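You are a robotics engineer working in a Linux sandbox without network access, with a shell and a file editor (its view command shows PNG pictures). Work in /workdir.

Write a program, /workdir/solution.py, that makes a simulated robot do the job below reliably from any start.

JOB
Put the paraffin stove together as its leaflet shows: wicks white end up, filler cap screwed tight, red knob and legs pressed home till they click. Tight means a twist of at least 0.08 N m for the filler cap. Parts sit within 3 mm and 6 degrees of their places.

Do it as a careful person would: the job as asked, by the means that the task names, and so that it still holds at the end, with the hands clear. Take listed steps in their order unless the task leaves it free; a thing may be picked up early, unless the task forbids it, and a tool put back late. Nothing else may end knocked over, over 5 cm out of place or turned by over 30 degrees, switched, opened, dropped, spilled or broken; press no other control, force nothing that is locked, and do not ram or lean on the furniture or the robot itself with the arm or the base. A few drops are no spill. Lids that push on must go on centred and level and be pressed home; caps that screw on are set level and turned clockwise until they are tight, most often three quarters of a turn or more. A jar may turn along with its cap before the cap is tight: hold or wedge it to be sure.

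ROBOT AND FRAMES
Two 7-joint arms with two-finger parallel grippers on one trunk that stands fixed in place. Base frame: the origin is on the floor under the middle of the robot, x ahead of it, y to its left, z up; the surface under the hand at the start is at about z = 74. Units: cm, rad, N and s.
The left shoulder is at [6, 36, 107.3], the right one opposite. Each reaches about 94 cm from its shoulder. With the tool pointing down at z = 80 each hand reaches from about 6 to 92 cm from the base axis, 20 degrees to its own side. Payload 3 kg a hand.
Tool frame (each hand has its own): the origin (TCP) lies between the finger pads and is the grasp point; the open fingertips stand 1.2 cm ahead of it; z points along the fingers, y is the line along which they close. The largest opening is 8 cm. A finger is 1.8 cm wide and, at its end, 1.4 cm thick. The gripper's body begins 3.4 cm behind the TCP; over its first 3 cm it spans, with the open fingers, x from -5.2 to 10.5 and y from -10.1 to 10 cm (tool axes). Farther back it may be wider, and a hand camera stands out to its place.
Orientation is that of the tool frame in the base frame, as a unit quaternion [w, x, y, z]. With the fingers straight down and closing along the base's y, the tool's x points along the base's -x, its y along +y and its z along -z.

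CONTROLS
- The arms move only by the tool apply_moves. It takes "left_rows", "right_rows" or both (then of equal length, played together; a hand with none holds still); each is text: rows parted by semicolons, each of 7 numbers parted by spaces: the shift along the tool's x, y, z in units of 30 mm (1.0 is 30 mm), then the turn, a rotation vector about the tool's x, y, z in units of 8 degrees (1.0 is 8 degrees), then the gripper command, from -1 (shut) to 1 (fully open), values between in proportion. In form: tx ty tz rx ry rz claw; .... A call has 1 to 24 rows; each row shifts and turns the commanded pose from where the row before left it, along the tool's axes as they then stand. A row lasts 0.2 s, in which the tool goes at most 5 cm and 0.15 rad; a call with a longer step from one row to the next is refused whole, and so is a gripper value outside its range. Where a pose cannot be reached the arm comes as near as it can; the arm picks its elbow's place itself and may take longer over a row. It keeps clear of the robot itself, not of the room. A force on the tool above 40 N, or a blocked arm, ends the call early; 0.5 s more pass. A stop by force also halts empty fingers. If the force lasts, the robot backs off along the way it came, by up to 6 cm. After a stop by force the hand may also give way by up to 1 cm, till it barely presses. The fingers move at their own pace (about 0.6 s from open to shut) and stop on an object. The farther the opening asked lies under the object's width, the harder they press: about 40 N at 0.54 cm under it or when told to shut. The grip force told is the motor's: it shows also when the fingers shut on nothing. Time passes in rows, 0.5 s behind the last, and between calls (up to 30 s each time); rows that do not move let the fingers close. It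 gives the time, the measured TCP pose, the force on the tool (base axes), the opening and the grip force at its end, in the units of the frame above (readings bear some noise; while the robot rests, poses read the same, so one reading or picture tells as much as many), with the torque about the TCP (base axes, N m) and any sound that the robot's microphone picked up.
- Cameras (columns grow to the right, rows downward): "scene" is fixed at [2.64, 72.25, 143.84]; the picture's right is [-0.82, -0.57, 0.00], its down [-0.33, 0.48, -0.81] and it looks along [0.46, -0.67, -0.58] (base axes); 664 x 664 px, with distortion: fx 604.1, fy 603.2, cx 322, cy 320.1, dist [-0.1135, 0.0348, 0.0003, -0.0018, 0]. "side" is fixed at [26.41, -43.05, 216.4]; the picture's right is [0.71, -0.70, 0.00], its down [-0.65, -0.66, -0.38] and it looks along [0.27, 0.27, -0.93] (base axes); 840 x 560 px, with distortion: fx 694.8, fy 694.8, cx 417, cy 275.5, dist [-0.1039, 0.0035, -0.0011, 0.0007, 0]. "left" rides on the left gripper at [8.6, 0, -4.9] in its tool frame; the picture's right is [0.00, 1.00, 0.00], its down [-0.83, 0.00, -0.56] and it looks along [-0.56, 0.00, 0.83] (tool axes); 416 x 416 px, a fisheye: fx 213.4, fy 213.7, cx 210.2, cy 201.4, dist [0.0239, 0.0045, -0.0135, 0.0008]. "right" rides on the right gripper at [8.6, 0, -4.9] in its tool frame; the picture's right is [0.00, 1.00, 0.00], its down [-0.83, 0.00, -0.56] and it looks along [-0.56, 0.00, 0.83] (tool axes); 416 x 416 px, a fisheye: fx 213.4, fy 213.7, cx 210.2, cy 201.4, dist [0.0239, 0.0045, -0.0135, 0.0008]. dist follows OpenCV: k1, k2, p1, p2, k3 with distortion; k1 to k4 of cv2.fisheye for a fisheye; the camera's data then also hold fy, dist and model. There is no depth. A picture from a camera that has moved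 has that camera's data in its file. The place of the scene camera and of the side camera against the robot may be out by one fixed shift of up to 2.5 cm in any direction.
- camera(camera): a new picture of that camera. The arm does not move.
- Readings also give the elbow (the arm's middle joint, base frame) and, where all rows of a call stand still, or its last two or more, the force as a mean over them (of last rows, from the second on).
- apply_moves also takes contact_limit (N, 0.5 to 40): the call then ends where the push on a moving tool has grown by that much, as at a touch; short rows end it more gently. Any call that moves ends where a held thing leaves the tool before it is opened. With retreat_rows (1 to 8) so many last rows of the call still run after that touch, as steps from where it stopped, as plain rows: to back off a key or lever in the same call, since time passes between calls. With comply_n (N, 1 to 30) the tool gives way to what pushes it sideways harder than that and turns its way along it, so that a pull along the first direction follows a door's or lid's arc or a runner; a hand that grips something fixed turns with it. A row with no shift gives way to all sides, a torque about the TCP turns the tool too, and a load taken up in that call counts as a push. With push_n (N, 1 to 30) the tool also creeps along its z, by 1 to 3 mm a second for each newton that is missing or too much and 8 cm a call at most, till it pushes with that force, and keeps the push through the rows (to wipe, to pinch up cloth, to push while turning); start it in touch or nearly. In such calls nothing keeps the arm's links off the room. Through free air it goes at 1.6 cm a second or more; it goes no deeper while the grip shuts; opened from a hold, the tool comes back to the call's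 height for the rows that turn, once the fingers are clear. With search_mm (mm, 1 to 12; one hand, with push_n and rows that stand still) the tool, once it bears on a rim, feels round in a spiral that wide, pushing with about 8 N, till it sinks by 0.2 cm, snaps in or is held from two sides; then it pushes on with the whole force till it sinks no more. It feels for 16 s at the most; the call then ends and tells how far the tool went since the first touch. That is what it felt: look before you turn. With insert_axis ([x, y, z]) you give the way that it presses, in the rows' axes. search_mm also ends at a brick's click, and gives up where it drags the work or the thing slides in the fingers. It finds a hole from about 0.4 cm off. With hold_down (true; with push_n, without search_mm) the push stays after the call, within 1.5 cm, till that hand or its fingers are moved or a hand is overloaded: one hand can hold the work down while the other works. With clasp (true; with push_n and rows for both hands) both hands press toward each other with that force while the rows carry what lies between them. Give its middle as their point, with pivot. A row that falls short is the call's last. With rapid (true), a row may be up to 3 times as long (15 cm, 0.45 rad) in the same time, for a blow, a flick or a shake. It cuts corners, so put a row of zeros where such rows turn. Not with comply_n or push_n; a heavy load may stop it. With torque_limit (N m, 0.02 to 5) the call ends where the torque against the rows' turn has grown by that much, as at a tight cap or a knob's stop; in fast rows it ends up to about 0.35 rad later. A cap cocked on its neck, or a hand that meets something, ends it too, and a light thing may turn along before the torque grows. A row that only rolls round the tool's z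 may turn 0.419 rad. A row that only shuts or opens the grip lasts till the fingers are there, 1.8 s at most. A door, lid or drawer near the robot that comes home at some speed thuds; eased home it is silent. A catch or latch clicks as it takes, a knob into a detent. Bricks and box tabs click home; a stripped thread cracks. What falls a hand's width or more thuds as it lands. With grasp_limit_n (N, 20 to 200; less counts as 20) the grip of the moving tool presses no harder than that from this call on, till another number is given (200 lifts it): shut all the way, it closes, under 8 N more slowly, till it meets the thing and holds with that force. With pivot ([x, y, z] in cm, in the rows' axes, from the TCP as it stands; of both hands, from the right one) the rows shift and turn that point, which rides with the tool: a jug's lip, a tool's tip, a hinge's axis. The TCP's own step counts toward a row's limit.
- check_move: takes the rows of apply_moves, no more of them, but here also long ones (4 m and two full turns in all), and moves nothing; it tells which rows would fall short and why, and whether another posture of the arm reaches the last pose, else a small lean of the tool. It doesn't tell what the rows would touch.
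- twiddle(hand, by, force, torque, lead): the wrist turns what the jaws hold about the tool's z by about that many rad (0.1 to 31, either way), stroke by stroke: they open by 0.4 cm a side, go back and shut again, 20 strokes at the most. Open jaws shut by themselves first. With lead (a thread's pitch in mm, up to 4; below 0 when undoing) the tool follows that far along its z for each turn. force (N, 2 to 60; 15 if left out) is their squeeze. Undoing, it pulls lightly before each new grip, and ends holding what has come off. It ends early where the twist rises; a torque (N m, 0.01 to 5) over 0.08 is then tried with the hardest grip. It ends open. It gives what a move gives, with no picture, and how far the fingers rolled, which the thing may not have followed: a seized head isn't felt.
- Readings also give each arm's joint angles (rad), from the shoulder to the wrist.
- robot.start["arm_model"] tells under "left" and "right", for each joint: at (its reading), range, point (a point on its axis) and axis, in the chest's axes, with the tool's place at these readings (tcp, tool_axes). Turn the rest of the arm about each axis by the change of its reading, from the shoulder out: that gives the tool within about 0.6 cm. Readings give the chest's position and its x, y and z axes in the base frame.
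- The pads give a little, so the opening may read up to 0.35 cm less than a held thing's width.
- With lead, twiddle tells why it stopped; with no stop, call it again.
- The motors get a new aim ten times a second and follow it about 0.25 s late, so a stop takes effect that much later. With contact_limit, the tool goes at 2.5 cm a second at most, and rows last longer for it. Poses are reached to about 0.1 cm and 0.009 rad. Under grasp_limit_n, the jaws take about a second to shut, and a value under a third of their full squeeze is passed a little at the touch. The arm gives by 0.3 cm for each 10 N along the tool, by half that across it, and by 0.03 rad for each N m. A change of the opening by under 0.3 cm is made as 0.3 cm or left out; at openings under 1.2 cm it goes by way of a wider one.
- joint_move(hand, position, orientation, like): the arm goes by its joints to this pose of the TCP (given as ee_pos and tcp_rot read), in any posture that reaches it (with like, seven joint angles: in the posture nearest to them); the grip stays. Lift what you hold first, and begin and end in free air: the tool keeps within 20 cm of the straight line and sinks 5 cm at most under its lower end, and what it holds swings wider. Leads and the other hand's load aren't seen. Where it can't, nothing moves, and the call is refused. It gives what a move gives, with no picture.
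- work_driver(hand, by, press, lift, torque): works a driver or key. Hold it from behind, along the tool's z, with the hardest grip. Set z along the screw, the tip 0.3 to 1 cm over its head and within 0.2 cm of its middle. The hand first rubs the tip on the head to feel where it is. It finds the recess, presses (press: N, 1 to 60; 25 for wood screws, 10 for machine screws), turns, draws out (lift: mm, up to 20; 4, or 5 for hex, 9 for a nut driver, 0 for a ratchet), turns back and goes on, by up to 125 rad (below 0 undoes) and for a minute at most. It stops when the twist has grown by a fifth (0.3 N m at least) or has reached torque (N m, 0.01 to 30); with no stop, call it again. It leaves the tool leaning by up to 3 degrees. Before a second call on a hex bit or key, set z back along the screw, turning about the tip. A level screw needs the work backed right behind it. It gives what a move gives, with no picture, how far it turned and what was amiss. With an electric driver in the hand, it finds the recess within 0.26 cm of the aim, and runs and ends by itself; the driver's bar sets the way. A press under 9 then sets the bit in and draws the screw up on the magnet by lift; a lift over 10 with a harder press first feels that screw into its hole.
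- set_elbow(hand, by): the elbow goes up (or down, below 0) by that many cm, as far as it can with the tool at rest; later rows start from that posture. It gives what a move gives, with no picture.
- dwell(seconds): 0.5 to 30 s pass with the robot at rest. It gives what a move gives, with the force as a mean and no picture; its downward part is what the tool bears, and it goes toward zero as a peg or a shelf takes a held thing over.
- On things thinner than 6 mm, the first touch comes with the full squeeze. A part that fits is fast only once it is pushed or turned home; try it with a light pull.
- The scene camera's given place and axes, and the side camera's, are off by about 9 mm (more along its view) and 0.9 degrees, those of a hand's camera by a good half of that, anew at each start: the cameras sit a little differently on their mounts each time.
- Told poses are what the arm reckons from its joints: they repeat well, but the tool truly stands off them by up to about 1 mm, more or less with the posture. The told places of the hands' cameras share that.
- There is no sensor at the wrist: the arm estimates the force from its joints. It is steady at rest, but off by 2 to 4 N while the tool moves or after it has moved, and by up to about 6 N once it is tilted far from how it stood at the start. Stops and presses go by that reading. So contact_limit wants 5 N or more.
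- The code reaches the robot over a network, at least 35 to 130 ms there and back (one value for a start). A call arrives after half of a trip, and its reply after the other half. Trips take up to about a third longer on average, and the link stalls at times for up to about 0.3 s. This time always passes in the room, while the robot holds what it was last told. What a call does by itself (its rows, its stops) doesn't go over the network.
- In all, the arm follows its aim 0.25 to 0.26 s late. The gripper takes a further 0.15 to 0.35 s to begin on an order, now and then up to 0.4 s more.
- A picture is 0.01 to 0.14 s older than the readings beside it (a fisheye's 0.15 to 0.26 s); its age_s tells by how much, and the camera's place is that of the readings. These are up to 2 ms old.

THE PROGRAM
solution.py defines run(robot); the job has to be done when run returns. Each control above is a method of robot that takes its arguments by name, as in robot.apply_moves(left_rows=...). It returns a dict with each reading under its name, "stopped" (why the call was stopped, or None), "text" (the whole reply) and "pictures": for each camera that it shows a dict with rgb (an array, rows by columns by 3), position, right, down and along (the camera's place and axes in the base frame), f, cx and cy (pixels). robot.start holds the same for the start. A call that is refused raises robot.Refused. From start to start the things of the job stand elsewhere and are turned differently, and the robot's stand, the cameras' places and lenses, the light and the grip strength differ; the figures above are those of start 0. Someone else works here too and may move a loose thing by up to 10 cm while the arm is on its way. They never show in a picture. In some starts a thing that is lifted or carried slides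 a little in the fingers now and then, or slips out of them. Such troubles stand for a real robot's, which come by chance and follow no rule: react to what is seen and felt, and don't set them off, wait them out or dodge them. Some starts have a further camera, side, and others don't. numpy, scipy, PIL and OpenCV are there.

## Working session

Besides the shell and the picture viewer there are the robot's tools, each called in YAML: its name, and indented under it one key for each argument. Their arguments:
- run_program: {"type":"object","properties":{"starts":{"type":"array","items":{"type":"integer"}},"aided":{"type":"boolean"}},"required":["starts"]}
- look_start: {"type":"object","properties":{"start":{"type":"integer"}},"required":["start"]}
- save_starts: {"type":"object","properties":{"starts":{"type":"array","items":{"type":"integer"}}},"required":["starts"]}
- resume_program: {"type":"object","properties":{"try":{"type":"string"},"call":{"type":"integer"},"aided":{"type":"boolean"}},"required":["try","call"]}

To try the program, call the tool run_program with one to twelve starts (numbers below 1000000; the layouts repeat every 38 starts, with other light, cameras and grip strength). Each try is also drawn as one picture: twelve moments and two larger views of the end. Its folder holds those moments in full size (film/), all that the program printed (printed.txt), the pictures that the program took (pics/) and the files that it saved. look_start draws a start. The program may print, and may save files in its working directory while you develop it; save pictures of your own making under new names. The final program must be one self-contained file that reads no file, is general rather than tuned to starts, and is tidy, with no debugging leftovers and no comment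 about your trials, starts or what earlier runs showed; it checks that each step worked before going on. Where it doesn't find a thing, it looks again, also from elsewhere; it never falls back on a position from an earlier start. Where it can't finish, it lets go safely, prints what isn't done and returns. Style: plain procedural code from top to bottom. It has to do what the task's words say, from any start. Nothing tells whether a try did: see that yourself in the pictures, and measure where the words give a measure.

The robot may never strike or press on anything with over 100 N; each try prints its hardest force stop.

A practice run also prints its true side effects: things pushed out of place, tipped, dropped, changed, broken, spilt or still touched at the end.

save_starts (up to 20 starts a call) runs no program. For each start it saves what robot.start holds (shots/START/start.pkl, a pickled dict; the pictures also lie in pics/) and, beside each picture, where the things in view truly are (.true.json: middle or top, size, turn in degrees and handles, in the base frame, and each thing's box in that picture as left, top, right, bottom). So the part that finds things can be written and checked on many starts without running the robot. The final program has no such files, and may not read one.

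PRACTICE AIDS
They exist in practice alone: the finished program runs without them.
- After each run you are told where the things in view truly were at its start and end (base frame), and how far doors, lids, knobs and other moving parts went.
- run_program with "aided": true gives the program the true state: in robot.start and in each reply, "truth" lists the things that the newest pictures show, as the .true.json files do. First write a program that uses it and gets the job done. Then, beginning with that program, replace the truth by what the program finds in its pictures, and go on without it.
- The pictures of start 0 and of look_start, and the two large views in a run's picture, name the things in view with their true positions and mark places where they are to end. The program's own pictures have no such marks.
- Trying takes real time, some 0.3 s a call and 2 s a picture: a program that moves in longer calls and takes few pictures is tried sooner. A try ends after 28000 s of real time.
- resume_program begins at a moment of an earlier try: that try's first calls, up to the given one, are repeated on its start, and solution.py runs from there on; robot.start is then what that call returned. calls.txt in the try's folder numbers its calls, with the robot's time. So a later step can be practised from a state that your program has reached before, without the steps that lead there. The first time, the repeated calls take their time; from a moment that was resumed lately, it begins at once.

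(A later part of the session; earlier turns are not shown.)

```bash
cd /workdir; cat src/a_head.py src/b_motion.py src/c_camera.py
```

```text
"""Puts the wick stove together in the order of its leaflet. Lengths are in cm, angles in rad."""
import math

import cv2
import numpy as np
from scipy.ndimage import map_coordinates
from scipy.spatial.transform import Rotation

UP = np.array([0.0, 0.0, 1.0])
EYE = np.eye(3)
DOWN = np.diag([-1.0, 1.0, -1.0])
SIDE = {'left': 1.0, 'right': -1.0}
OTHER = {'left': 'right', 'right': 'left'}
TABLE, BOARD = 74.0, 75.2
BOARD_HALF = (16.45, 42.9)
CRUISE, ALOFT = 88.5, 120.0
LENS = np.array([8.6, 0.0, -4.9])
FAR = 1e3
CELL = 0.3
STROKE = math.pi / 3
THIRD = 2 * math.pi / 3
WOOD = np.array([0.40, 0.35, 0.25])

# Places on the tank: radius, bearing in degrees and height above its foot.
MIDDLE = (0.0, 0.0, 0.0)
NECK = (10.2, -40.0, 6.4)
SPINDLE = (10.2, -140.0, 6.8)
TUBES = [(3.9, 22.5 + 45.0 * k, 7.8) for k in range(8)]
SOCKETS = [(9.2, 30.0 + 120.0 * k, 7.2) for k in range(3)]

# Weights of red, green and blue. Wood comes to about zero in 'red' and 'brass'; grey and white are below zero in 'brass'.
TINTS = {'light': np.array([1.0, 1.0, 1.0]), 'green': np.array([-3.0, 3.0, 0.0]), 'red': np.array([3.0, -6.0, 3.0]),
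         'brass': np.array([0.0, 3.0, -4.2]), 'blue': np.array([0.0, 0.0, 3.0])}

state = {}


class Trouble(Exception):
    """A step went wrong and has to be begun again."""


# ---------------------------------------------------------------- geometry

def vec(*values):
    return np.array(values, float)


def norm(v):
    return float(np.linalg.norm(v))


def unit(v):
    return np.asarray(v, float) / (norm(v) + 1e-12)


def turn(w):
    return Rotation.from_rotvec(w).as_matrix()


def turn_of(R):
    return Rotation.from_matrix(R).as_rotvec()


def swing(a, b):
    """The shortest rotation that takes direction a to direction b."""
    axis = np.cross(a, b)
    if norm(axis) < 1e-9:
        axis = np.cross(a, [0.6, 0.8, 0.0])
    return turn(unit(axis) * angle(a, b))


def angle(a, b):
    return math.acos(np.clip(unit(a) @ unit(b), -1.0, 1.0))


def wrap(a):
    return (a + math.pi) % (2 * math.pi) - math.pi


def flat(a):
    return vec(math.cos(a), math.sin(a), 0.0)


def bearing(v):
    return math.atan2(v[1], v[0])


def at_height(p, z):
    return vec(p[0], p[1], z)


def spun(a):
    return np.array([[math.cos(a), -math.sin(a), 0.0], [math.sin(a), math.cos(a), 0.0], [0.0, 0.0, 1.0]])


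def upright(yaw):
    """Fingers straight down, the camera looking along the given bearing."""
    return spun(yaw) @ DOWN


def compose(outer, inner):
    return outer[0] + outer[1] @ inner[0], outer[1] @ inner[1]


def inverse(pose):
    return -pose[1].T @ pose[0], pose[1].T


def raised(pose, by):
    return pose[0] + UP * by, pose[1]


def pointing(axis):
    """A frame with z along the axis and y level."""
    return spun(bearing(axis)) @ turn([0.0, angle(UP, axis), 0.0])


def polar(place):
    return place[0] * flat(math.radians(place[1])) + UP * place[2]


def on_tank(place):
    p, R = state['tank']
    return p + R @ polar(place)


# ---------------------------------------------------------------- moving
# A pose is a pair of a position and a rotation matrix.

def call(name, **arguments):
    try:
        state['reading'] = getattr(state['robot'], name)(**arguments)
    except state['robot'].Refused as refusal:
        raise Trouble(str(refusal))
    state['heard'] += ' ' + str(state['reading'].get('heard') or '')
    return state['reading']


def read(hand, name):
    return np.array(state['reading'][hand + '_' + name], float)


def tool(hand):
    w, x, y, z = read(hand, 'tcp_rot')
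    return read(hand, 'ee_pos'), Rotation.from_quat([x, y, z, w]).as_matrix()


def shoulder(hand):
    return vec(6.0, 36.0 * SIDE[hand], 107.3)


def easy_yaw(hand, p):
    """The yaw in the middle of the wrist's range."""
    return bearing(p - shoulder(hand)) - 0.8 * SIDE[hand]


def wrist(hand, pose):
    p, R = pose
    behind_hand = p - 20.7 * R[:, 2]
    way = shoulder(hand) - behind_hand
    return behind_hand + 8.8 * unit(way - (way @ R[:, 2]) * R[:, 2])


def stretch(hand, pose):
    return norm(wrist(hand, pose) - shoulder(hand))


def bend(hand, pose):
    """How far the tool is bent down from the line of the forearm, with the elbow up."""
    way, z = wrist(hand, pose) - shoulder(hand), pose[1][:, 2]
    at_wrist = math.acos(np.clip((39.3 ** 2 - 32.7 ** 2 + way @ way) / (2 * 39.3 * norm(way)), -1.0, 1.0))
    return math.pi - angle(UP, way) - at_wrist - 0.21 - math.atan2(z @ flat(bearing(way)), -z[2])


def yaw_and_lean(hand, pose):
    """Splits an orientation into a yaw within the wrist's range and a lean from the vertical."""
    p, R = pose
    lean = swing(-UP, R[:, 2])
    return easy_yaw(hand, p) + wrap(bearing(-(lean.T @ R)[:, 0]) - easy_yaw(hand, p)), turn_of(lean)


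def between(hand, start, end, step, sweep=0.145):
    """The poses of a straight move, in steps no longer than step and sweep."""
    (yaw0, lean0), (yaw1, lean1) = yaw_and_lean(hand, start), yaw_and_lean(hand, end)
    if abs(wrap(yaw1 - yaw0)) < 0.3:
        yaw1 = yaw0 + wrap(yaw1 - yaw0)
    count = max(1, math.ceil(max(norm(end[0] - start[0]) / step, (abs(yaw1 - yaw0) + norm(lean1 - lean0)) / sweep)))
    return [(start[0] + (end[0] - start[0]) * t, turn(lean0 + (lean1 - lean0) * t) @ upright(yaw0 + (yaw1 - yaw0) * t))
            for t in np.arange(1, count + 1) / count]


def rows_through(hand, poses, step, sweep=0.145):
    path = [tool(hand)]
    for pose in poses:
        path += between(hand, path[-1], pose, step, sweep)
    return [np.r_[R0.T @ (p1 - p0) / 3.0, turn_of(R0.T @ R1) / math.radians(8)]
            for (p0, R0), (p1, R1) in zip(path, path[1:])]


def as_text(hand, rows):
    claw = state['jaws'][hand] / 4.0 - 1.0
    return '; '.join(' '.join('%.5f' % v for v in [*row, claw]) for row in rows)


def play(hand, rows, **options):
    for k in range(0, len(rows), 24):
        reply = call('apply_moves', **{hand + '_rows': as_text(hand, rows[k:k + 24])}, **options)
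        if reply['stopped'] or 'out of reach' in reply['text']:
            break
    return reply


def still(count):
    return [np.zeros(6)] * count


def in_reach(hand, poses):
    rows = rows_through(hand, poses, 200.0, 1.1)
    try:
        return 'every row is in reach' in state['robot'].check_move(**{hand + '_rows': as_text(hand, rows)})['text']
    except state['robot'].Refused:
        return False


def touch(hand, pose, step, limit):
    """Moves until the push on the tool has grown by the limit; tells whether it has."""
    stopped = play(hand, rows_through(hand, [pose], step) + still(2), contact_limit=limit)['stopped']
    if stopped and 'left the tool' in stopped:
        raise Trouble(stopped)
    return bool(stopped)


def height_over(hand, pose):
    return tool(hand)[0][2] - pose[0][2]


def misses(hand, pose):
    p, R = tool(hand)
    return max(norm(p - pose[0]), 10 * norm(turn_of(R.T @ pose[1])))


def move(hand, *poses, step=4.0, **options):
    """Goes through the poses in straight lines."""
    for way in (poses, poses[-1:]):
        stopped = play(hand, rows_through(hand, way, step) + still(2), **options)['stopped']
        if stopped:
            raise Trouble(stopped)
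        if misses(hand, poses[-1]) < 0.6:
            return
        if misses(hand, poses[-1]) > 2.0:
            break
    raise Trouble('the %s hand did not get to its place' % hand)


def lower(hand, pose, step, limit):
    """Goes down to a pose, feeling for things in the way; a first stop may be the arm's own friction."""
    if touch(hand, pose, step, limit):
        note('NOTE stop', tool(hand)[0] - pose[0], read(hand, 'ft_force'), state['reading']['stopped'][:20], round(stretch(hand, pose), 1))
        move(hand, raised(tool(hand), 0.5), step=0.5)
        move(hand, pose, step=0.3, contact_limit=25)
        note('NOTE then', tool(hand)[0] - pose[0], read(hand, 'ft_force'))
    elif misses(hand, pose) > 0.6:
        raise Trouble('the %s hand did not get down to its place' % hand)


def jaws(hand, width):
    state['jaws'][hand] = float(np.clip(width, 0.0, 8.0))
    play(hand, still(4))
    return float(read(hand, 'opening'))


# ---------------------------------------------------------------- seeing

def make_shot(hand, picture):
    rgb = cv2.GaussianBlur(np.asarray(picture['rgb'], np.float32), (0, 0), 0.6) * state['balance'][hand]
    shot = {'hand': hand, 'rgb': rgb, 'tool': tool(hand), 'gap': float(read(hand, 'opening')),
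            'eye': np.array(picture['position'], float),
            'axes': np.array([picture['right'], picture['down'], picture['along']], float).T,
            'focus': vec(picture['f'], picture['fy']), 'centre': vec(picture['cx'], picture['cy']),
            'lens': np.array(picture['dist'], float), 'layers': {}}
    shot['clear'] = clear_view(shot)
    return shot


def look(hand):
    return make_shot(hand, state['robot'].camera(camera=hand)['pictures'][hand])


def tint(shot, name):
    """How much of a colour each pixel has, whatever its brightness."""
    return (shot['rgb'] @ TINTS[name] / (shot['rgb'].sum(2) + 30.0)).astype(np.float32)


def camera(shot):
    """The camera's true place and axes: the told ones, corrected by how it sits on its mount."""
    mount = state['mount'][shot['hand']]
    return shot['eye'] + shot['axes'] @ mount[:3], shot['axes'] @ turn(mount[3:])


def lens_gain(shot, theta):
    k, t = shot['lens'], theta * theta
    return 1 + t * (k[0] + t * (k[1] + t * (k[2] + t * k[3])))


def project(shot, points):
    eye, axes = camera(shot)
    q = (np.asarray(points) - eye) @ axes
    radius = np.hypot(q[..., 0], q[..., 1]) + 1e-9
    theta = np.minimum(np.arctan2(radius, q[..., 2]), 1.45)
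    return q[..., :2] * (theta * lens_gain(shot, theta) / radius)[..., None] * shot['focus'] + shot['centre']


def sight(shot, pixels):
    """The directions in which the pixels look."""
    q = (np.asarray(pixels, float) - shot['centre']) / shot['focus']
    radius = np.linalg.norm(q, axis=-1) + 1e-9
    theta = radius
    for _ in range(6):
        theta = radius / lens_gain(shot, np.minimum(theta, 1.45))
    rays = np.concatenate([q * (np.sin(theta) / radius)[..., None], np.cos(theta)[..., None]], -1)
    return rays @ camera(shot)[1].T


def on_level(shot, pixels, z):
    eye, rays = camera(shot)[0], sight(shot, pixels)
    return eye + rays * ((z - eye[2]) / np.minimum(rays[..., 2], -0.05))[..., None]


def corners(xs, ys, zs):
    return np.array([[x, y, z] for x in xs for y in ys for z in zs], float)


def clear_view(shot):
    """The part of a picture that neither the lens's rim nor the hand itself covers."""
    height, width = shot['rgb'].shape[:2]
    mask = np.zeros((height, width), np.uint8)
    cv2.circle(mask, tuple(int(v) for v in shot['centre']), int(1.09 * shot['focus'][0]), 1, -1)
    mask[:3], mask[:, :3], mask[:, -3:] = 0, 0, 0
    p, R = shot['tool']
    half = shot['gap'] / 2
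    edge = project(shot, p + np.array([[3.0, y, -3.3] for y in np.linspace(-12, 12, 13)]) @ R.T)
    cv2.fillPoly(mask, [np.vstack([edge, [[width * 2, height], [-width, height]]]).astype(np.int32)], 0)
    for side in (-1, 1):
        tip = corners((-1, 1), (side * (half - 0.05), side * (half + 1.55)), (1.3, -1.0))
        root = corners((-1.1, 1.1), (side * (half + 0.4), side * (half + 3.0)), (-2.0, -3.6))
        for piece in (tip, np.vstack([tip[1::2], root])):
            cv2.fillConvexPoly(mask, cv2.convexHull(project(shot, p + piece @ R.T).astype(np.int32)), 0)
    return mask.astype(np.float32)


def sample(image, pixels):
    if image.ndim == 3:
        return np.stack([sample(image[..., k], pixels) for k in range(3)], -1)
    return map_coordinates(image, [pixels[..., 1], pixels[..., 0]], order=1, mode='constant')


def ramp(values, low, high):
    return np.clip((values - low) / (high - low), 0.0, 1.0).astype(np.float32)


def layer(shot, name):
    """How well each pixel matches a kind of surface, from 0 to 1."""
    if name not in shot['layers']:
        red, green, brass = (tint(shot, colour) for colour in ('red', 'green', 'brass'))
        light = np.log(shot['rgb'].sum(2) + 20.0)
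        if name == 'dark':
            hollow = cv2.morphologyEx(light, cv2.MORPH_BLACKHAT, np.ones((25, 25), np.uint8))
            match = ramp(hollow, 0.25, 0.7) * ramp(green, 0.15, 0.05) * ramp(brass, 0.15, 0.0)
        elif name == 'rim':
            blue = np.log(shot['rgb'][..., 2] + 15.0)
            match = ramp(cv2.morphologyEx(blue, cv2.MORPH_TOPHAT, np.ones((7, 7), np.uint8)), 0.08, 0.3)
        else:
            match = {'red': ramp(red, 0.45, 0.9), 'green': ramp(green, 0.0, 0.2), 'pale': ramp(brass, -0.1, -0.25),
                     'brass': ramp(brass, 0.22, 0.45) * ramp(green, 0.12, 0.02) * ramp(red, 0.1, -0.1),
                     'wood': ramp(brass, -0.2, -0.1) * ramp(green, 0.02, -0.05),
                     'light': ramp(light, 5.0, 6.7)}[name]
        shot['layers'][name] = match
    return shot['layers'][name]


# ---------------------------------------------------------------- searching the table
# A mark is (kind of surface, height above the board, weight, shape); a shape is a ring's radii or a box's bounds.

def grid(middle, reach):
    """Ground points round a middle, as rows along x and columns along y."""
    xs, ys = (middle[k] + np.arange(-reach[k], reach[k] + CELL / 2, CELL) for k in (0, 1))
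    return np.stack([*np.meshgrid(xs, ys, indexing='ij'), np.zeros((len(xs), len(ys)))], -1)


def from_above(shots, name, points):
    """A kind of surface laid over points of one height and summed over the shots, and the sum of their weights."""
    total, weight = 0.0, 0.0
    for shot in shots:
        pixels = project(shot, points).astype(np.float32)
        ways = camera(shot)[0] - points
        seen = cv2.remap(shot['clear'], pixels, None, cv2.INTER_LINEAR)
        seen = seen * (np.maximum(ways[..., 2], 0.0) / np.linalg.norm(ways, axis=-1)) ** 2
        total, weight = total + seen * cv2.remap(layer(shot, name), pixels, None, cv2.INTER_LINEAR), weight + seen
    return total / (weight + 1e-3), np.minimum(weight / 0.3, 1.0)


def kernel(shape, heading):
    cells = math.ceil((shape[1] if len(shape) == 2 else math.hypot(*np.abs(shape).reshape(2, 2).max(1))) / CELL)
    x, y = np.meshgrid(*[np.arange(-cells, cells + 1) * CELL] * 2, indexing='ij')
    u, v = x * math.cos(heading) + y * math.sin(heading), y * math.cos(heading) - x * math.sin(heading)
    if len(shape) == 2:
        inside = (np.hypot(u, v) >= shape[0]) & (np.hypot(u, v) <= shape[1])
    else:
        inside = (u >= shape[0]) & (u <= shape[1]) & (v >= shape[2]) & (v <= shape[3])
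    return inside.astype(np.float32) / inside.sum()


def hunt(shots, marks, points, headings=(0.0,), allowed=True, count=1, apart=2.5):
    """The places where the marks show best, as (score, point, heading)."""
    plans = {(name, z): from_above(shots, name, points + UP * (BOARD + z)) for name, z in {m[:2] for m in marks}}
    scores = np.zeros((len(headings), *points.shape[:2]))
    for k, heading in enumerate(headings):
        for name, z, weight, shape in marks:
            match, seen = plans[name, z]
            total, share = (cv2.filter2D(np.float32(image), -1, kernel(shape, heading), borderType=cv2.BORDER_CONSTANT)
                            for image in (match * seen, seen))
            scores[k] += weight * total / np.maximum(share, 0.6)
    best = np.where(allowed, scores.max(0), -9.0)
    found = []
    for _ in range(count):
        i, j = np.unravel_index(np.argmax(best), best.shape)
        found.append((float(best[i, j]), points[i, j], headings[scores[:, i, j].argmax()]))
        best[np.linalg.norm(points - points[i, j], axis=-1) < apart] = -9.0
    return found


# ---------------------------------------------------------------- fitting outlines to pictures
# An outline is a list of curves in a part's own frame: (tint, kind, points, tangents, outward normals).
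# The kind is +1 where the tint is higher inside, -1 where it is lower and 'line' for a thin bright line.
# The tint 'any' takes every change of colour for an edge.

def circle(middle, radius, count):
    a = (np.arange(count) + 0.5) * 2 * math.pi / max(count, 1)
    normals = np.stack([np.cos(a), np.sin(a), 0 * a], 1)
    return middle + radius * normals, np.cross(UP, normals), normals


def stroke(start, end, normal, count):
    return np.linspace(start, end, count), np.tile(unit(end - start), (count, 1)), np.tile(normal, (count, 1))


def joined(curves):
    return tuple(np.concatenate(column) for column in zip(*curves))


def only(curve, keep):
    return tuple(array[keep] for array in curve)


def facing(eye, curve):
    return ((eye - curve[0]) * curve[2]).sum(1) > 0


def cylinder(eye, radius, low, high, count, ends=(True, True), sides=8):
    """The silhouette of a cylinder round the z axis."""
    pieces = []
    for z, sign, wanted in ((low, -1, ends[0]), (high, 1, ends[1])):
        points, tangents, normals = rim = circle(UP * z, radius, count)
        keep = (facing(eye, rim) != ((eye[2] - z) * sign > 0)) & wanted
        pieces.append((points[keep], tangents[keep], normals[keep] + sign * UP))
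    distance = math.hypot(eye[0], eye[1])
    for side in (-1, 1) if distance > 1.1 * radius else ():
        normal = flat(bearing(eye) + side * math.acos(radius / distance))
        inset = (high - low) / sides / 2
        pieces.append(stroke(radius * normal + UP * (low + inset), radius * normal + UP * (high - inset), normal, sides))
    return joined(pieces)


def behind(eye, points, foot, axis, radius, length):
    """Which points a cylinder hides from the eye."""
    start = eye - foot
    ways = points - eye
    h0, dh = start @ axis, ways @ axis + 1e-9
    a, b = start - h0 * axis, ways - np.outer(dh, axis)
    ends = np.sort(np.stack([-h0 / dh, (length - h0) / dh]), 0)
    low, high = np.maximum(ends[0], 0.0), np.minimum(ends[1], 0.985)
    t = np.clip(-(b @ a) / ((b * b).sum(1) + 1e-9), low, np.maximum(low, high))
    return (low < high) & (np.linalg.norm(a + t[:, None] * b, axis=1) < radius)


def edges(shot, outline, pose, reach, screens):
    """Looks across the outline for edges: the points, the pixels they move per cm, the gaps and their weights."""
    p, R = pose
    eye = camera(shot)[0]
    steps = np.arange(-reach - 2, reach + 2.01, 0.5)
    found = [(np.zeros((0, 3)), np.zeros((0, 3)), np.zeros(0), np.zeros(0))]
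    for name, kind, points, tangents, normals in outline((eye - p) @ R):
        points = p + points @ R.T
        pixels = project(shot, points)
        keep = sample(shot['clear'], pixels) > 0.99
        for screen in shot.get('screens', screens):
            keep &= ~behind(eye, points, *screen)
        if not keep.any():
            continue
        points, pixels, tangents, normals = points[keep], pixels[keep], tangents[keep] @ R.T, normals[keep] @ R.T
        rates = (project(shot, points[:, None] + 0.01 * np.eye(3)) - pixels[:, None]) / 0.01
        along = np.einsum('ni,nij->nj', tangents, rates)
        across = np.stack([along[:, 1], -along[:, 0]], 1) / (np.linalg.norm(along, axis=1)[:, None] + 1e-9)
        across *= np.where(np.einsum('ni,nij,nj->n', normals, rates, across) < 0, -1.0, 1.0)[:, None]
        zoom = np.maximum(1.0, 15.0 / np.linalg.norm(points - eye, axis=1))[:, None]
        line = pixels[:, None] + steps[:, None] * (across * zoom)[:, None]
        colours = sample(shot['rgb'], line)
        colours = colours / (colours.sum(2).mean(1) + 60.0)[:, None, None]
        if name == 'any':
            fall = colours[:, 2:-6] - colours[:, 6:-2]
            response = np.abs(fall.sum(2)) / 2 + 3 * np.abs(fall - fall.mean(2, keepdims=True)).sum(2)
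        elif kind == 'line':
            response = (2 * colours[:, 4:-4] - colours[:, :-8] - colours[:, 8:]) @ TINTS[name]
        else:
            response = (colours[:, 2:-6] - colours[:, 6:-2]) @ TINTS[name] * kind
        response = response * (sample(shot['clear'], line[:, 4:-4]) > 0.99)
        offsets = steps[4:-4]
        best = np.clip((response * np.exp(-0.7 * (offsets / reach) ** 2)).argmax(1), 1, len(offsets) - 2)
        a, b, c = (response[np.arange(len(best)), best + k] for k in (-1, 0, 1))
        gaps = offsets[best] + 0.25 * np.clip((c - a) / np.maximum(2 * b - a - c, 1e-6), -2, 2)
        weights = ramp(b, 0.02, 0.12) * (b > np.maximum(a, c) - 0.1 * b)
        found.append((points, np.einsum('nij,nj->ni', rates, across / zoom), gaps, weights))
    return joined(found)


def fit(shots, outline, pose, slack, reaches=(8, 5, 3, 2, 2), screens=(), about=None, mount=False):
    """Moves a pose until its outline lies on the pictures' edges; returns it and the share of edges that agree.

    slack tells how far the pose may be off, in shift and in turn, along and about the frame given as about.
    With mount the camera's seat on the hand is fitted too.
    """
    p, R = pose
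    pivot, frame = about or (p, np.eye(3))
    hand = shots[0]['hand']
    slack = np.r_[slack, [0.7] * 3 + [0.012] * 3] if mount else np.array(slack, float)
    moved = np.r_[np.zeros(6), state['mount'][hand]][:len(slack)]
    for reach in reaches:
        blocks = []
        for shot in shots:
            points, rates, gaps, weights = edges(shot, outline, (p, R), reach, screens)
            eye, axes = camera(shot)
            J = np.hstack([rates @ frame, np.cross(points - pivot, rates) @ frame,
                           -rates @ axes, -np.cross(points - eye, rates) @ axes])
            blocks.append((J[:, :len(slack)], gaps, weights))
        J, gaps, weights = joined(blocks)
        if len(gaps) < 8:
            return (p, R), 0.0
        change = np.zeros(len(slack))
        for scale in (reach, reach / 2, reach / 3, reach / 4, reach / 4):
            w = weights / (1 + ((gaps - J @ change) / scale) ** 2) ** 2 / max(1.0, reach / 2)
            change = np.linalg.solve(J.T @ (J * w[:, None]) + np.diag(slack ** -2.0),
                                     J.T @ (w * gaps) - moved / slack ** 2)
        shift, twist, moved = frame @ change[:3], turn(frame @ change[3:6]), moved + change
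        p, R, pivot = pivot + twist @ (p - pivot) + shift, twist @ R, pivot + shift
        if mount:
            state['mount'][hand] = moved[6:]
    whole = sum(len(curve[2]) for shot in shots for curve in outline((camera(shot)[0] - p) @ R))
    return (p, R), float(np.sum(weights * (np.abs(gaps - J @ change) < 0.9)) / max(len(gaps), 0.3 * whole))
```

```bash
cd /workdir; cat src/d_tank.py src/e_parts.py src/f_find.py
```

```text
# ---------------------------------------------------------------- the tank, the board and the leaflet

def tank_silhouette(eye):
    """Where the lines of sight graze the tank's rounded upper or lower edge."""
    middles, tangents, normals = circle(UP * 4.38, 10.85, 90)
    for upper in (True, False):
        out, up = ((eye - middles) * normals).sum(1), eye[2] - middles[:, 2]
        slope = np.arctan2(up, out) - np.arccos(1.0 / np.maximum(np.hypot(out, up), 1.0))
        middles[upper & (slope < 0), 2] = 1.27
    normals = normals * np.cos(slope)[:, None] + UP * np.sin(slope)[:, None]
    return middles + normals, tangents, normals


def tank_outline(eye):
    done = state['done']
    curves = [('green', 1, *tank_silhouette(eye))]
    if ('heat shield', 0) not in done:
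        curves.append(('green', -1, *circle(UP * 6.32, 7.67, 70)))
    for k, tube in enumerate(TUBES):
        if ('wick', k) not in done and ('inner sleeve', 0) not in done:
            curves.append(('light', 'line', *circle(polar(tube), 0.70, 12)))
    for k, socket in enumerate(SOCKETS):
        if ('leg', k) not in done:
            curves.append(('light', 'line', *circle(polar(socket), 0.845, 20)))
    if ('filler cap', 0) not in done:
        curves.append(('light', 1, *circle(polar(NECK), 0.76, 16)))
    if ('red knob', 0) not in done:
        curves.append(('green', -1, *circle(polar(SPINDLE) - UP * 1.4, 0.85, 16)))
    for name, k in done if ('inner sleeve', 0) in done else ():
        if name in ('filler cap', 'red knob', 'leg'):
            foot = at_height(polar(PARTS[name]['places'][k]), PARTS[name].get('home', PARTS[name]['seat']))
            curves += [(*curve[:2], curve[2] + foot, *curve[3:]) for curve in outline_of(name, on_wood=True)(eye - foot)]
    return curves


def tank_middle(shots):
    """Where a green ring round a grey or covered middle shows best, and how well."""
    marks = [('green', 5.3, 1.0, (8.3, 11.2)), ('green', 5.3, -0.5, (0.0, 7.0)), ('wood', 5.3, -1.0, (0.0, 7.0))]
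    score, middle, _ = hunt(shots, marks, grid((62, 0), (42, 56)))[0]
    return middle, score


def tank_yaw(shots, middle):
    """The yaw that puts the neck and the spindle on the spots that are neither green nor grey."""
    ring = circle(at_height(middle, BOARD + 5.7), 1.0, 360)[2]
    profile = np.zeros(360)
    for shot in shots:
        spots = ramp(tint(shot, 'green'), 0.05, -0.05) * np.maximum(ramp(tint(shot, 'brass'), 0.0, 0.3), layer(shot, 'red'))
        for radius in (9.8, 10.2, 10.6):
            profile += sample(spots * shot['clear'], project(shot, at_height(middle, BOARD + 5.7) + radius * ring))
    profile = sum(np.roll(profile, k) for k in range(-4, 5))
    score = np.sqrt(np.roll(profile, -int(NECK[1]))) + np.sqrt(np.roll(profile, -int(SPINDLE[1])))
    return math.radians(np.argmax(score) + 0.5)


def white_balance(shots, middle):
    """The gains that give the board round the tank its usual colour."""
    ring = circle(middle, 15.0, 120)[0]
    colours = np.concatenate([sample(shot['rgb'] * (layer(shot, 'wood') * shot['clear'] > 0.9)[..., None],
                                     project(shot, ring)) for shot in shots])
    colours = colours[(colours[:, 0] > 60) & (colours[:, 0] < 250)]
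    lightest = colours[colours[:, 1] / colours[:, 0] >= np.median(colours[:, 1] / colours[:, 0])]
    return np.float32(WOOD / np.median(lightest / lightest.sum(1, keepdims=True), 0))


def board_outline(eye):
    curves = []
    for k in range(4):
        normal, along = flat(k * math.pi / 2), flat((k + 1) * math.pi / 2)
        middle, half = normal * BOARD_HALF[k % 2], 0.95 * along * BOARD_HALF[1 - k % 2]
        curves.append(stroke(middle - half, middle + half, normal, int(norm(half))))
    edge = joined(curves)
    return [('light', 1, *only(edge, ~facing(eye, edge)))]


def find_board(shots):
    a, b = BOARD_HALF
    bands = [((a - 2, a, -b, b), (a, a + 2, -b, b)), ((-a, 2 - a, -b, b), (-a - 2, -a, -b, b)),
             ((-a, a, b - 2, b), (-a, a, b, b + 2)), ((-a, a, -b, 2 - b), (-a, a, -b - 2, -b))]
    marks = [('light', 0.0, weight, shape) for band in bands for weight, shape in zip((1.0, -1.0), band)]
    points = grid(state['tank'][0], (32, 66))
    under_tank = (np.abs(points - state['tank'][0])[..., :2] < [10, 18]).all(-1)
    _, middle, yaw = hunt(shots, marks, points, np.radians(np.arange(-10, 11, 1.0)), under_tank)[0]
    p, R = fit(shots, board_outline, (at_height(middle, BOARD), spun(yaw)), [1, 1, 0.001, 1e-4, 1e-4, 0.02])[0]
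    return at_height(p, BOARD), spun(bearing(R[:, 0]))


def find_leaflet(shots):
    """The middle of the leaflet's foot and the way it leans."""
    points = grid(state['tank'][0] + vec(20, -20, 0), (30, 55))
    marks = [('pale', TABLE - BOARD, 1.0, (0, 2, -20, 20)), ('wood', TABLE - BOARD, 1.0, (-2, 0, -20, 20)),
             ('wood', TABLE - BOARD, -1.0, (0, 2, -20, 20)), ('wood', TABLE - BOARD, 0.3, (0, 2, 22, 26))]
    behind_board = ((points - state['board'][0]) @ state['board'][1])[..., 0] > BOARD_HALF[0]
    _, foot, yaw = hunt(shots, marks, points, np.radians(np.arange(-15, 16, 2.0)), behind_board)[0]
    return at_height(foot, TABLE), spun(yaw)


def view_pose(target, yaw, ahead, above, lean=(0.0, 0.0)):
    """A pose from which the target lies so far towards the camera's side of the fingers and so far beyond them."""
    R = upright(yaw) @ turn([*lean, 0.0])
    return target - R[:, 0] * ahead - R[:, 2] * above, R


# ---------------------------------------------------------------- the parts
# A part's own frame has its origin in the middle of its lower end and z along its axis.

def pan_outline(eye):
    curves = [cylinder(eye, 10.64, 0.0, 1.7, 90)]
    for z in (0.0, 1.7):
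        points, tangents, normals = rim = circle(UP * z, 10.22, 90)
        curves.append(only((points, tangents, -normals), facing(eye, rim) == (z > 0)))
    for k in range(3):
        boss = 9.2 * flat(k * THIRD)
        points, tangents, normals = cylinder(eye - boss, 1.1, 0.0, 1.17, 20, sides=2)
        curves.append(only((points + boss, tangents, normals), np.linalg.norm((points + boss)[:, :2], axis=1) < 9.3))
        curves.append(circle(boss + UP * 1.17, 0.42, 8))
        along = flat((k + 0.5) * THIRD)
        for normal in (np.cross(UP, along), np.cross(along, UP)):
            z = 0.86 if eye @ normal > 0.19 else 2.7
            curves.append(stroke(3.8 * along + 0.19 * normal + UP * z, 8.5 * along + 0.19 * normal + UP * z, normal, 10))
    return [('light', -1, *joined(curves))]


def leg_outline(eye, bare):
    shaft = cylinder(eye, 0.58, 0.15 if bare else 2.5, 11.0, 24, (bare, False), 16)
    step = only(cylinder(eye, 0.5, 11.0, 11.12, 24, (False, True), 1), slice(0, 12))
    step = only(step, np.abs(step[0] @ unit(np.cross(UP, eye))) > 0.42)
    return joined([shaft, step, cylinder(eye, 0.35, 11.5, 12.2, 0, sides=2), cylinder(eye, 0.18, 12.5, 12.6, 12, (False, True), 1)])


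def wick_outline(eye, bare):
    collar = circle(UP * 3.7, 0.45, 24)
    collar = only((*collar[:2], np.tile(UP, (24, 1))), facing(eye, collar))
    if bare:
        sides = 'any', 1, *joined([cylinder(eye, 0.4, 0.1, 1.0, 24, (True, False), 1), cylinder(eye, 0.49, 0.8, 3.5, 0)])
    else:
        sides = 'brass', 1, *cylinder(eye, 0.49, 1.6, 3.5, 12, (False, False), 6)
    return [sides, ('brass', 1, *collar), ('brass', -1, *cylinder(eye, 0.38, 3.9, 4.7, 16, (False, True), 2))]


def outline_of(name, bare=False, on_wood=False):
    """A part's outline; bare adds the lower end, which a rack or a guide would hide."""
    def outline(eye):
        if name == 'filler cap':
            shape = cylinder(eye, 1.44, 0.08, 1.72, 36, sides=3)
            return [('brass', 1, *shape), ('any', 1, *shape)]
        if name == 'red knob':
            return [('red', 1, *cylinder(eye, 1.3, 0.0, 1.85, 36, sides=3))]
        if name == 'wick':
            return wick_outline(eye, bare)
        if name == 'leg':
            return [('light' if on_wood and not bare else 'any', -1, *leg_outline(eye, bare))]
        if name == 'inner sleeve':
            shape = cylinder(eye, 2.8, 0.0, 8.14, 40, (True, False), 12)
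            lid = circle(UP * 8.14, 2.8, 40)
            return [('any', 1, *shape), ('brass', -1, *only(lid, (eye[2] > 10.0) | facing(eye, lid)))]
        if name == 'outer sleeve':
            return [('blue', 'line', *circle(UP * 8.19, 5.145, 70)), ('any', 1, *cylinder(eye, 5.22, 0.0, 8.0, 50, (True, False)))]
        if name == 'heat shield':
            return [('blue', 'line', *circle(UP * 9.5, 7.32, 80)), ('green', 1, *cylinder(eye, 7.35, 0.0, 9.0, 60, (True, False)))]
        return pan_outline(eye)
    return outline


def spot(name, z, inner, around):
    return [(name, z, 1.0, (0.0, inner)), (name, z, -1.0, (around, around + 0.7))]


def hoop(name, z, radius, width):
    return [(name, z, 1.0, (radius - width, radius + width)), (name, z, -0.5, (radius + 1.2, radius + 2.0)),
            (name, z, -0.5, (radius - 2.0, radius - 1.2))]


def bar(name, z, length, width):
    return [(name, z, 1.0, (-length, length, -width, width)), (name, z, -0.5, (-length, length, width + 1.0, width + 1.7)),
            (name, z, -0.5, (-length, length, -width - 1.7, -width - 1.0)),
            (name, z, -0.25, (length + 1.0, length + 1.7, -width, width)),
            (name, z, -0.25, (-length - 1.7, -length - 1.0, -width, width))]


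# In the order of the leaflet. radius, height, wall: its size; places: where it belongs on the tank;
# seat, entry: the height of its lower end above the tank's foot when it is home and when it meets its guide;
# width: the opening when it is held; grips: the heights to hold it at; beside: where, if not on its axis;
# standing, lying: the marks by which it is found; sure: the share of its edges that have to be seen.
PARTS = {
    'filler cap': dict(radius=1.5, height=1.8, places=[NECK], seat=5.6, home=5.25, entry=6.4, caught=0.3, hover=4.0, width=2.85, grips=(1.45, 1.75),
                       standing=spot('brass', 0.5, 1.0, 2.4), colour='brass', sure=0.4),
    'red knob': dict(radius=1.35, height=1.85, places=[SPINDLE], seat=5.5, entry=6.8, caught=1.15, hover=4.5, width=2.7, grips=(1.45, 1.75),
                     standing=spot('red', 0.5, 1.0, 2.4), colour='red', sure=0.4),
    'wick': dict(radius=0.5, height=4.7, places=TUBES, seat=6.35, entry=7.8, caught=1.25, hover=7.0, width=0.86, grips=(3.2, 3.6, 4.1),
                 standing=spot('pale', 4.4, 0.31, 0.9) + spot('brass', 2.5, 0.31, 1.5),
                 colour='brass', rod=3.7, rack=(2.2, 2.2, 1.2), level_grips=(2.6, 3.2), sure=0.4),
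    'inner sleeve': dict(radius=2.85, height=8.6, places=[MIDDLE], seat=6.4, entry=7.8, caught=0.4, hover=7.0, width=5.63, grips=(7.2, 6.2),
                         standing=spot('pale', 8.2, 2.4, 3.6), lying=bar('pale', 2.2, 3.9, 2.2), colour='pale', sure=0.4),
    'outer sleeve': dict(radius=5.25, height=8.2, wall=0.25, places=[MIDDLE], seat=6.35, entry=7.2, caught=0.8, hover=11.0, width=0.3,
                         grips=(7.2,), beside=[(0, 5.12), (0, -5.12)], standing=hoop('rim', 7.9, 5.15, 0.3), sure=0.3),
    'heat shield': dict(radius=7.42, height=9.5, wall=0.25, places=[MIDDLE], seat=6.35, entry=7.2, caught=0.8, hover=11.0, width=0.3,
                        grips=(8.5,), beside=[(0, 7.28), (0, -7.28)],
                        standing=hoop('pale', 9.2, 7.3, 0.3) + [('green', 4.5, 0.5, (7.0, 7.6))], sure=0.3),
    'leg': dict(radius=0.6, height=12.6, places=SOCKETS, seat=5.2, entry=7.2, caught=1.5, hover=5.0, width=1.14, grips=(9.7, 10.3, 11.0),
                standing=[mark for z in (3.5, 7.0, 10.5) for mark in spot('dark', z, 0.31, 1.5)],
                colour='dark', rod=12.0, rack=(2.05, 2.75, 2.0), level_grips=(6.3, 7.5, 9.0), sure=0.4),
    'pan support': dict(radius=10.65, height=2.75, wall=0.45, places=[MIDDLE], seat=16.35, entry=17.8, caught=0.5, hover=4.5, width=0.38,
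                        grips=(2.0,), beside=[(4.3, 0), (-4.3, 0), (5.8, 0), (-5.8, 0)],
                        standing=hoop('dark', 0.8, 10.45, 0.3), sure=0.35),
}
SQUAT = ('filler cap', 'red knob')
RACKED = ('wick', 'leg')
CLICKING = ('red knob', 'leg')


def seat_of(item):
    name, k = item
    return at_height(on_tank(PARTS[name]['places'][k]), state['tank'][0][2] + PARTS[name]['seat'])


def home_of(item):
    """A part's pose on the stove; the bosses of the pan support lie over the sockets."""
    return seat_of(item), state['tank'][1] @ spun(math.radians(SOCKETS[0][1]))


def middle_of(name, pose):
    return pose[0] + pose[1][:, 2] * PARTS[name]['height'] / 2


def tilt_of(pose):
    return angle(UP, pose[1][:, 2])


def flipped(name, pose):
    return pose[0] + pose[1][:, 2] * PARTS[name]['height'], pointing(-pose[1][:, 2])


def has_fallen(name, pose):
    return name in RACKED and tilt_of(pose) > 0.1


def is_on_stove(pose):
    return norm((pose[0] - state['tank'][0])[:2]) < 11.0 and pose[0][2] > BOARD + 3.0


def outline_at(name, pose):
    return outline_of(name, has_fallen(name, pose), not is_on_stove(pose))


# ---------------------------------------------------------------- finding the parts
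# state['loose'] holds, for each kind of part, the poses of those that are not on the stove yet.

LEVEL = [1.0, 1.0, 0.02, 1e-3, 1e-3, 0.3]
FREE = [1.0, 1.0, 0.5, 0.3, 0.3, 0.3]


def past_edge(point):
    """How far a point lies outside the board, and the way out."""
    p, R = state['board']
    local = (point - p) @ R
    over = np.abs(local[:2]) - BOARD_HALF
    k = int(np.argmax(over))
    return over[k], R[:, k] * np.sign(local[k])


def level_under(point):
    """The height of the rack, the board or the table under a point."""
    for name, hole in state['racks']:
        if (np.abs((point - hole) @ state['board'][1])[:2] < PARTS[name]['rack'][:2]).all():
            return BOARD + PARTS[name]['rack'][2]
    return BOARD if past_edge(point)[0] < 0 else TABLE


def across_edge(name, point, z, yaw):
    """The pose of a part that stands on both the table and the board's edge, with its axis at height z over the point."""
    radius, height = PARTS[name]['radius'] - 0.05, PARTS[name]['height']
    over, out = past_edge(point)
    tilts = np.linspace(math.asin((BOARD - TABLE) / (2 * radius)), 0.7, 200)
    feet = (BOARD - TABLE) / np.tan(tilts) - radius * np.cos(tilts)
    steady = np.minimum.accumulate(feet + height / 2 * np.sin(tilts)) > 0
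    tilt = tilts[np.argmin(np.abs(feet + z * np.sin(tilts) - over) + FAR * ~steady)]
    foot = at_height(point - out * z * math.sin(tilt), TABLE + radius * math.sin(tilt))
    return foot, turn(np.cross(UP, out) * tilt) @ spun(yaw)


def standing_poses(name, point, yaw=0.0):
    """The ways a part can stand with its middle near a point: on the board, on a rack, on the table or across the edge."""
    radius = PARTS[name]['radius']
    over = past_edge(point)[0]
    poses = [(at_height(point, BOARD), spun(yaw))] if over < 1.0 else []
    if level_under(point) > BOARD:
        poses.append((at_height(point, level_under(point)), spun(yaw)))
    if over > radius - 1.0:
        poses.append((at_height(point, TABLE), spun(yaw)))
    if -0.7 < over < radius + 1.5 and name not in RACKED:
        poses.append(across_edge(name, point, PARTS[name]['height'] * (0.5 if name in SQUAT else 0.9), yaw))
    return poses


def lying_pose(name, point, heading):
    middle = at_height(point, level_under(point) + PARTS[name]['radius'] - 0.03)
    return middle - flat(heading) * PARTS[name]['height'] / 2, pointing(flat(heading))


def fit_part(shots, name, pose, slack, reaches=(6, 4, 3, 2, 2)):
    """Fits a part's pose; a round part does not turn about its own axis."""
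    about = middle_of(name, pose), np.eye(3)
    pose, quality = fit(shots, outline_at(name, pose), pose, slack, reaches, screens_but(name), about)
    return (pose if name == 'pan support' else (pose[0], pointing(pose[1][:, 2]))), quality


def screens_but(name):
    """The cylinders that can hide something: the tank and the big parts."""
    screens = [(state['tank'][0], UP, 11.3, 5.3)]
    for other in ('inner sleeve', 'outer sleeve', 'heat shield'):
        if other != name and (other, 0) in state['done']:
            screens.append((seat_of((other, 0)), UP, PARTS[other]['radius'] + 0.1, PARTS[other]['height']))
    return screens


def fit_resting(shots, name, pose):
    """Fits a part that rests as the first guess does; a pose in which it could not stay counts for less."""
    radius, height = PARTS[name]['radius'], PARTS[name]['height']
    pose, quality = fit_part(shots, name, pose, LEVEL)
    slanting = 0.03 < tilt_of(pose) < 1.0
    for _ in range(2 * slanting):
        pose = across_edge(name, middle_of(name, pose), height / 2, bearing(pose[1][:, 0]))
        pose, quality = fit_part(shots, name, pose, LEVEL, (4, 3, 2, 2))
    over, hull = past_edge(middle_of(name, pose))[0], placed(pose, hull_of(name))
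    if slanting:
        can_stay = -0.3 < over < radius + 0.8
    elif hull[:, 2].min() > BOARD - 0.5:
        can_stay = over < 0.3
    else:
        can_stay = all(past_edge(point)[0] > -0.25 for point in hull if point[2] < BOARD)
    return pose, quality * (1.0 - 0.05 * slanting if can_stay else 0.7)


def best_pose(shots, name, guesses):
    """The best of several first guesses; a part that fits none of them well may lean on something else."""
    pose, quality = max((fit_resting(shots, name, guess) for guess in guesses), key=lambda result: result[1])
    if name not in RACKED:
        free, better = fit_part(shots, name, pose, FREE, (4, 3, 2, 2))
        if better > quality + (0.25 if name in SQUAT else 0.08):
            return free, better
    return pose, quality


def guesses_at(name, point):
    yaws = np.arange(8) * THIRD / 8 if name == 'pan support' else [0.0]
    guesses = [guess for yaw in yaws for guess in standing_poses(name, point, yaw)]
    if name in SQUAT:
        guesses += [lying_pose(name, point, heading) for heading in np.arange(4) * math.pi / 4]
    return guesses


def agreement(shots, colour, points, screens=()):
    """The share of the pictures that show a kind of surface at the points; one or two alone count for less."""
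    total, count = 0.0, 0.0
    for shot in shots:
        pixels = project(shot, points).astype(np.float32)
        seen = cv2.remap(shot['clear'], pixels, None, cv2.INTER_LINEAR)
        for screen in screens:
            seen = seen * ~behind(camera(shot)[0], points.reshape(-1, 3), *screen).reshape(seen.shape)
        total, count = total + seen * cv2.remap(layer(shot, colour), pixels, None, cv2.INTER_LINEAR), count + seen
    return total / np.maximum(count, 2.2 + 0.1 * len(shots))


def cloud_of(shots, name, points, allowed, top, solids, screens=()):
    """The points in space at which the pictures agree on a part's colour and where nothing known is."""
    cloud = np.vstack([points[allowed & (agreement(shots, PARTS[name]['colour'], points + UP * z, screens) > 0.7)] + UP * z
                       for z in np.arange(TABLE + CELL, top, CELL)])
    cloud = cloud[::1 + len(cloud) // 30000]
    return cloud[distances(cloud, solids) > 0.15]


def leaning_in(shots, name, hole):
    """First guesses for a wick or leg that leans in a hole of its rack."""
    slopes = grid((0, 0), (7.2, 7.2)) / 8.0 + UP
    deepest = PARTS[name]['rack'][2]
    ways, mouth = slopes / np.linalg.norm(slopes, axis=-1, keepdims=True), hole + UP * (deepest + 0.1)
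    scores = sum(agreement(shots, colour, mouth + ways * (z - 1.0)) for colour, z, weight, _ in PARTS[name]['standing'] if weight > 0)
    way = ways.reshape(-1, 3)[np.argmax(cv2.blur(scores, (3, 3)))]
    return [(mouth - way * depth, pointing(way)) for depth in np.arange(0.2, deepest + 0.1, 0.5)] * bool(scores.max() > 0.7)


def best_rod(cloud, radius, length):
    """The points that make up the rod with the most points in it and the fewest close round it."""
    pairs = cloud[np.random.default_rng(0).integers(len(cloud), size=(2, 40000))]
    spans = np.linalg.norm(pairs[0] - pairs[1], axis=1)
    best, most = np.zeros(len(cloud), bool), 0.0
    for start, end in zip(*pairs[:, (spans > 0.55 * length) & (spans < length)][:, :1500]):
        ways = cloud - (start + end) / 2
        along = ways @ unit(end - start)
        across = np.sqrt(np.abs((ways * ways).sum(1) - along ** 2)) + FAR * (np.abs(along) > 0.65 * length)
        score = np.sum(across < radius + 0.15) - 0.5 * np.sum(np.abs(across - radius - 1.0) < 0.4)
        if score > most:
            best, most = across < radius + 0.15, score
    return best


def rods_in(cloud, radius, length):
    """Lists of first guesses for the rods that a cloud of points holds."""
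    found = []
    while len(found) < 5 and len(cloud) > 20:
        rod = cloud[best_rod(cloud, radius, length)]
        if len(rod) < 5 * length:
            break
        axis = np.linalg.svd(rod - rod.mean(0), full_matrices=False)[2][0]
        middle = rod.mean(0) + axis * np.percentile((rod - rod.mean(0)) @ axis, [3, 97]).mean()
        found.append([(middle - way * (length / 2 + slide), pointing(way)) for way in (axis, -axis) for slide in (0, -0.5, 0.5)])
        cloud = cloud[distances(cloud, np.array([solid(found[-1][0], length, 0.0)])) > 1.0]
    return found


def lumps_in(cloud, radius, height):
    """Lists of first guesses, turned every way, for the parts that the thickest places of a cloud of points may be."""
    ways = [UP] + [flat(k * math.pi / 4) * math.sin(tilt) + UP * math.cos(tilt) for tilt in (0.5, 1.05, 1.57) for k in range(8)]
    found = []
    while len(found) < 3 and len(cloud) > 20:
        near = np.linalg.norm(cloud[::1 + len(cloud) // 300, None] - cloud, axis=2) < math.hypot(radius, height / 2)
        lump = near[np.argmax(near.sum(1))]
        found.append([(cloud[lump].mean(0) - way * height / 2, pointing(way)) for way in ways])
        cloud = cloud[~lump]
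    return found


def fallen_rods(shots, name, points, allowed, standing):
    """The poses and qualities of wicks or legs that lean or lie in any way."""
    part = PARTS[name]
    solids = np.array([*room(*state['loose'][name])] + [solid(pose, part['height'], 0.9) for pose in standing])
    cloud = cloud_of(shots, name, points, allowed, BOARD + 3.0 + part['rod'] / 2, solids)
    groups = rods_in(cloud, part['radius'], part['rod'])
    groups += [leaning_in(shots, name, hole) for kind, hole in state['racks']
               if kind == name and all(norm(hole - pose[0]) > 1.0 for pose in standing)]
    found = []
    for guesses in filter(None, groups):
        fits = [fit_part(shots, name, guess, FREE, (8, 6, 4, 3, 2, 2)) for guess in guesses]
        pose, quality = max(fits, key=lambda result: result[1])
        note('rod', name, middle_of(name, pose), round(math.degrees(tilt_of(pose))), [round(q, 2) for _, q in fits])
        lowest = placed(pose, hull_of(name))[:, 2].min()
        ground = BOARD if past_edge(middle_of(name, pose))[0] < 0 and lowest > BOARD - 0.5 else TABLE
        if TABLE - 0.4 < lowest < BOARD + 2.6:
            found.append((raised(pose, max(0.0, ground - lowest)), quality - 0.12))
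    return found


def missing(name):
    return len(PARTS[name]['places']) - sum(item[0] == name for item in state['done'])


def distinct(name, found):
    """Of (pose, quality, score) entries the surest for each place, the surest first."""
    kept = []
    for entry in sorted(found, key=lambda entry: -entry[1] * entry[2]):
        ways = [middle_of(name, entry[0]) - middle_of(name, other[0]) for other in kept]
        if all(norm(way[:2]) > 2.0 * PARTS[name]['radius'] for way in ways):
            kept.append(entry)
    return kept


def candidates(shots, name, middle, reach):
    """The poses round a middle at which the pictures show this kind of part, as (pose, quality, score)."""
    part = PARTS[name]
    points = grid(at_height(middle, BOARD), np.add(reach, part['radius'] + 4.0))
    on_board = np.abs((points - state['board'][0]) @ state['board'][1])
    allowed = (on_board[..., 0] < BOARD_HALF[0] + 16) & (on_board[..., 1] < BOARD_HALF[1] + 14)
    allowed &= (np.abs(points - middle)[..., :2] <= reach).all(-1)
    allowed &= np.linalg.norm((points - state['tank'][0])[..., :2], axis=-1) > 11.0 + part['radius']
    on_leaflet = (points - state['leaflet'][0]) @ state['leaflet'][1]
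    allowed &= (on_leaflet[..., 0] < 1.5 - part['radius']) | (np.abs(on_leaflet[..., 1]) > 21.0)
    wanted = missing(name)
    spots = hunt(shots, part['standing'], points, allowed=allowed, count=wanted + 3 + 5 * (name in RACKED))
    usual = max(spots[wanted - 1][0], 0.05)
    found = [(*best_pose(shots, name, guesses_at(name, point)), score) for score, point, _ in spots if score > 0.5 * usual]
    for pose in state['loose'][name]:
        if (np.abs(middle_of(name, pose) - middle)[:2] <= reach).all():
            found.append((*fit_part(shots, name, pose, FREE if has_fallen(name, pose) or is_on_stove(pose) else LEVEL), 0.7 * usual))
    if 'lying' in part:
        for score, point, heading in hunt(shots, part['lying'], points, np.arange(18) * math.pi / 18, allowed, 3):
            found.append((*best_pose(shots, name, [lying_pose(name, point, heading + k * math.pi) for k in (0, 1)]), score))
    standing = [pose for pose, quality, _ in distinct(name, found) if quality > 0.52 and tilt_of(pose) < 0.1]
    if name in RACKED and len(standing) < wanted:
        found += [(*result, usual) for result in fallen_rods(shots, name, points, allowed, standing)]
    return distinct(name, found)
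```

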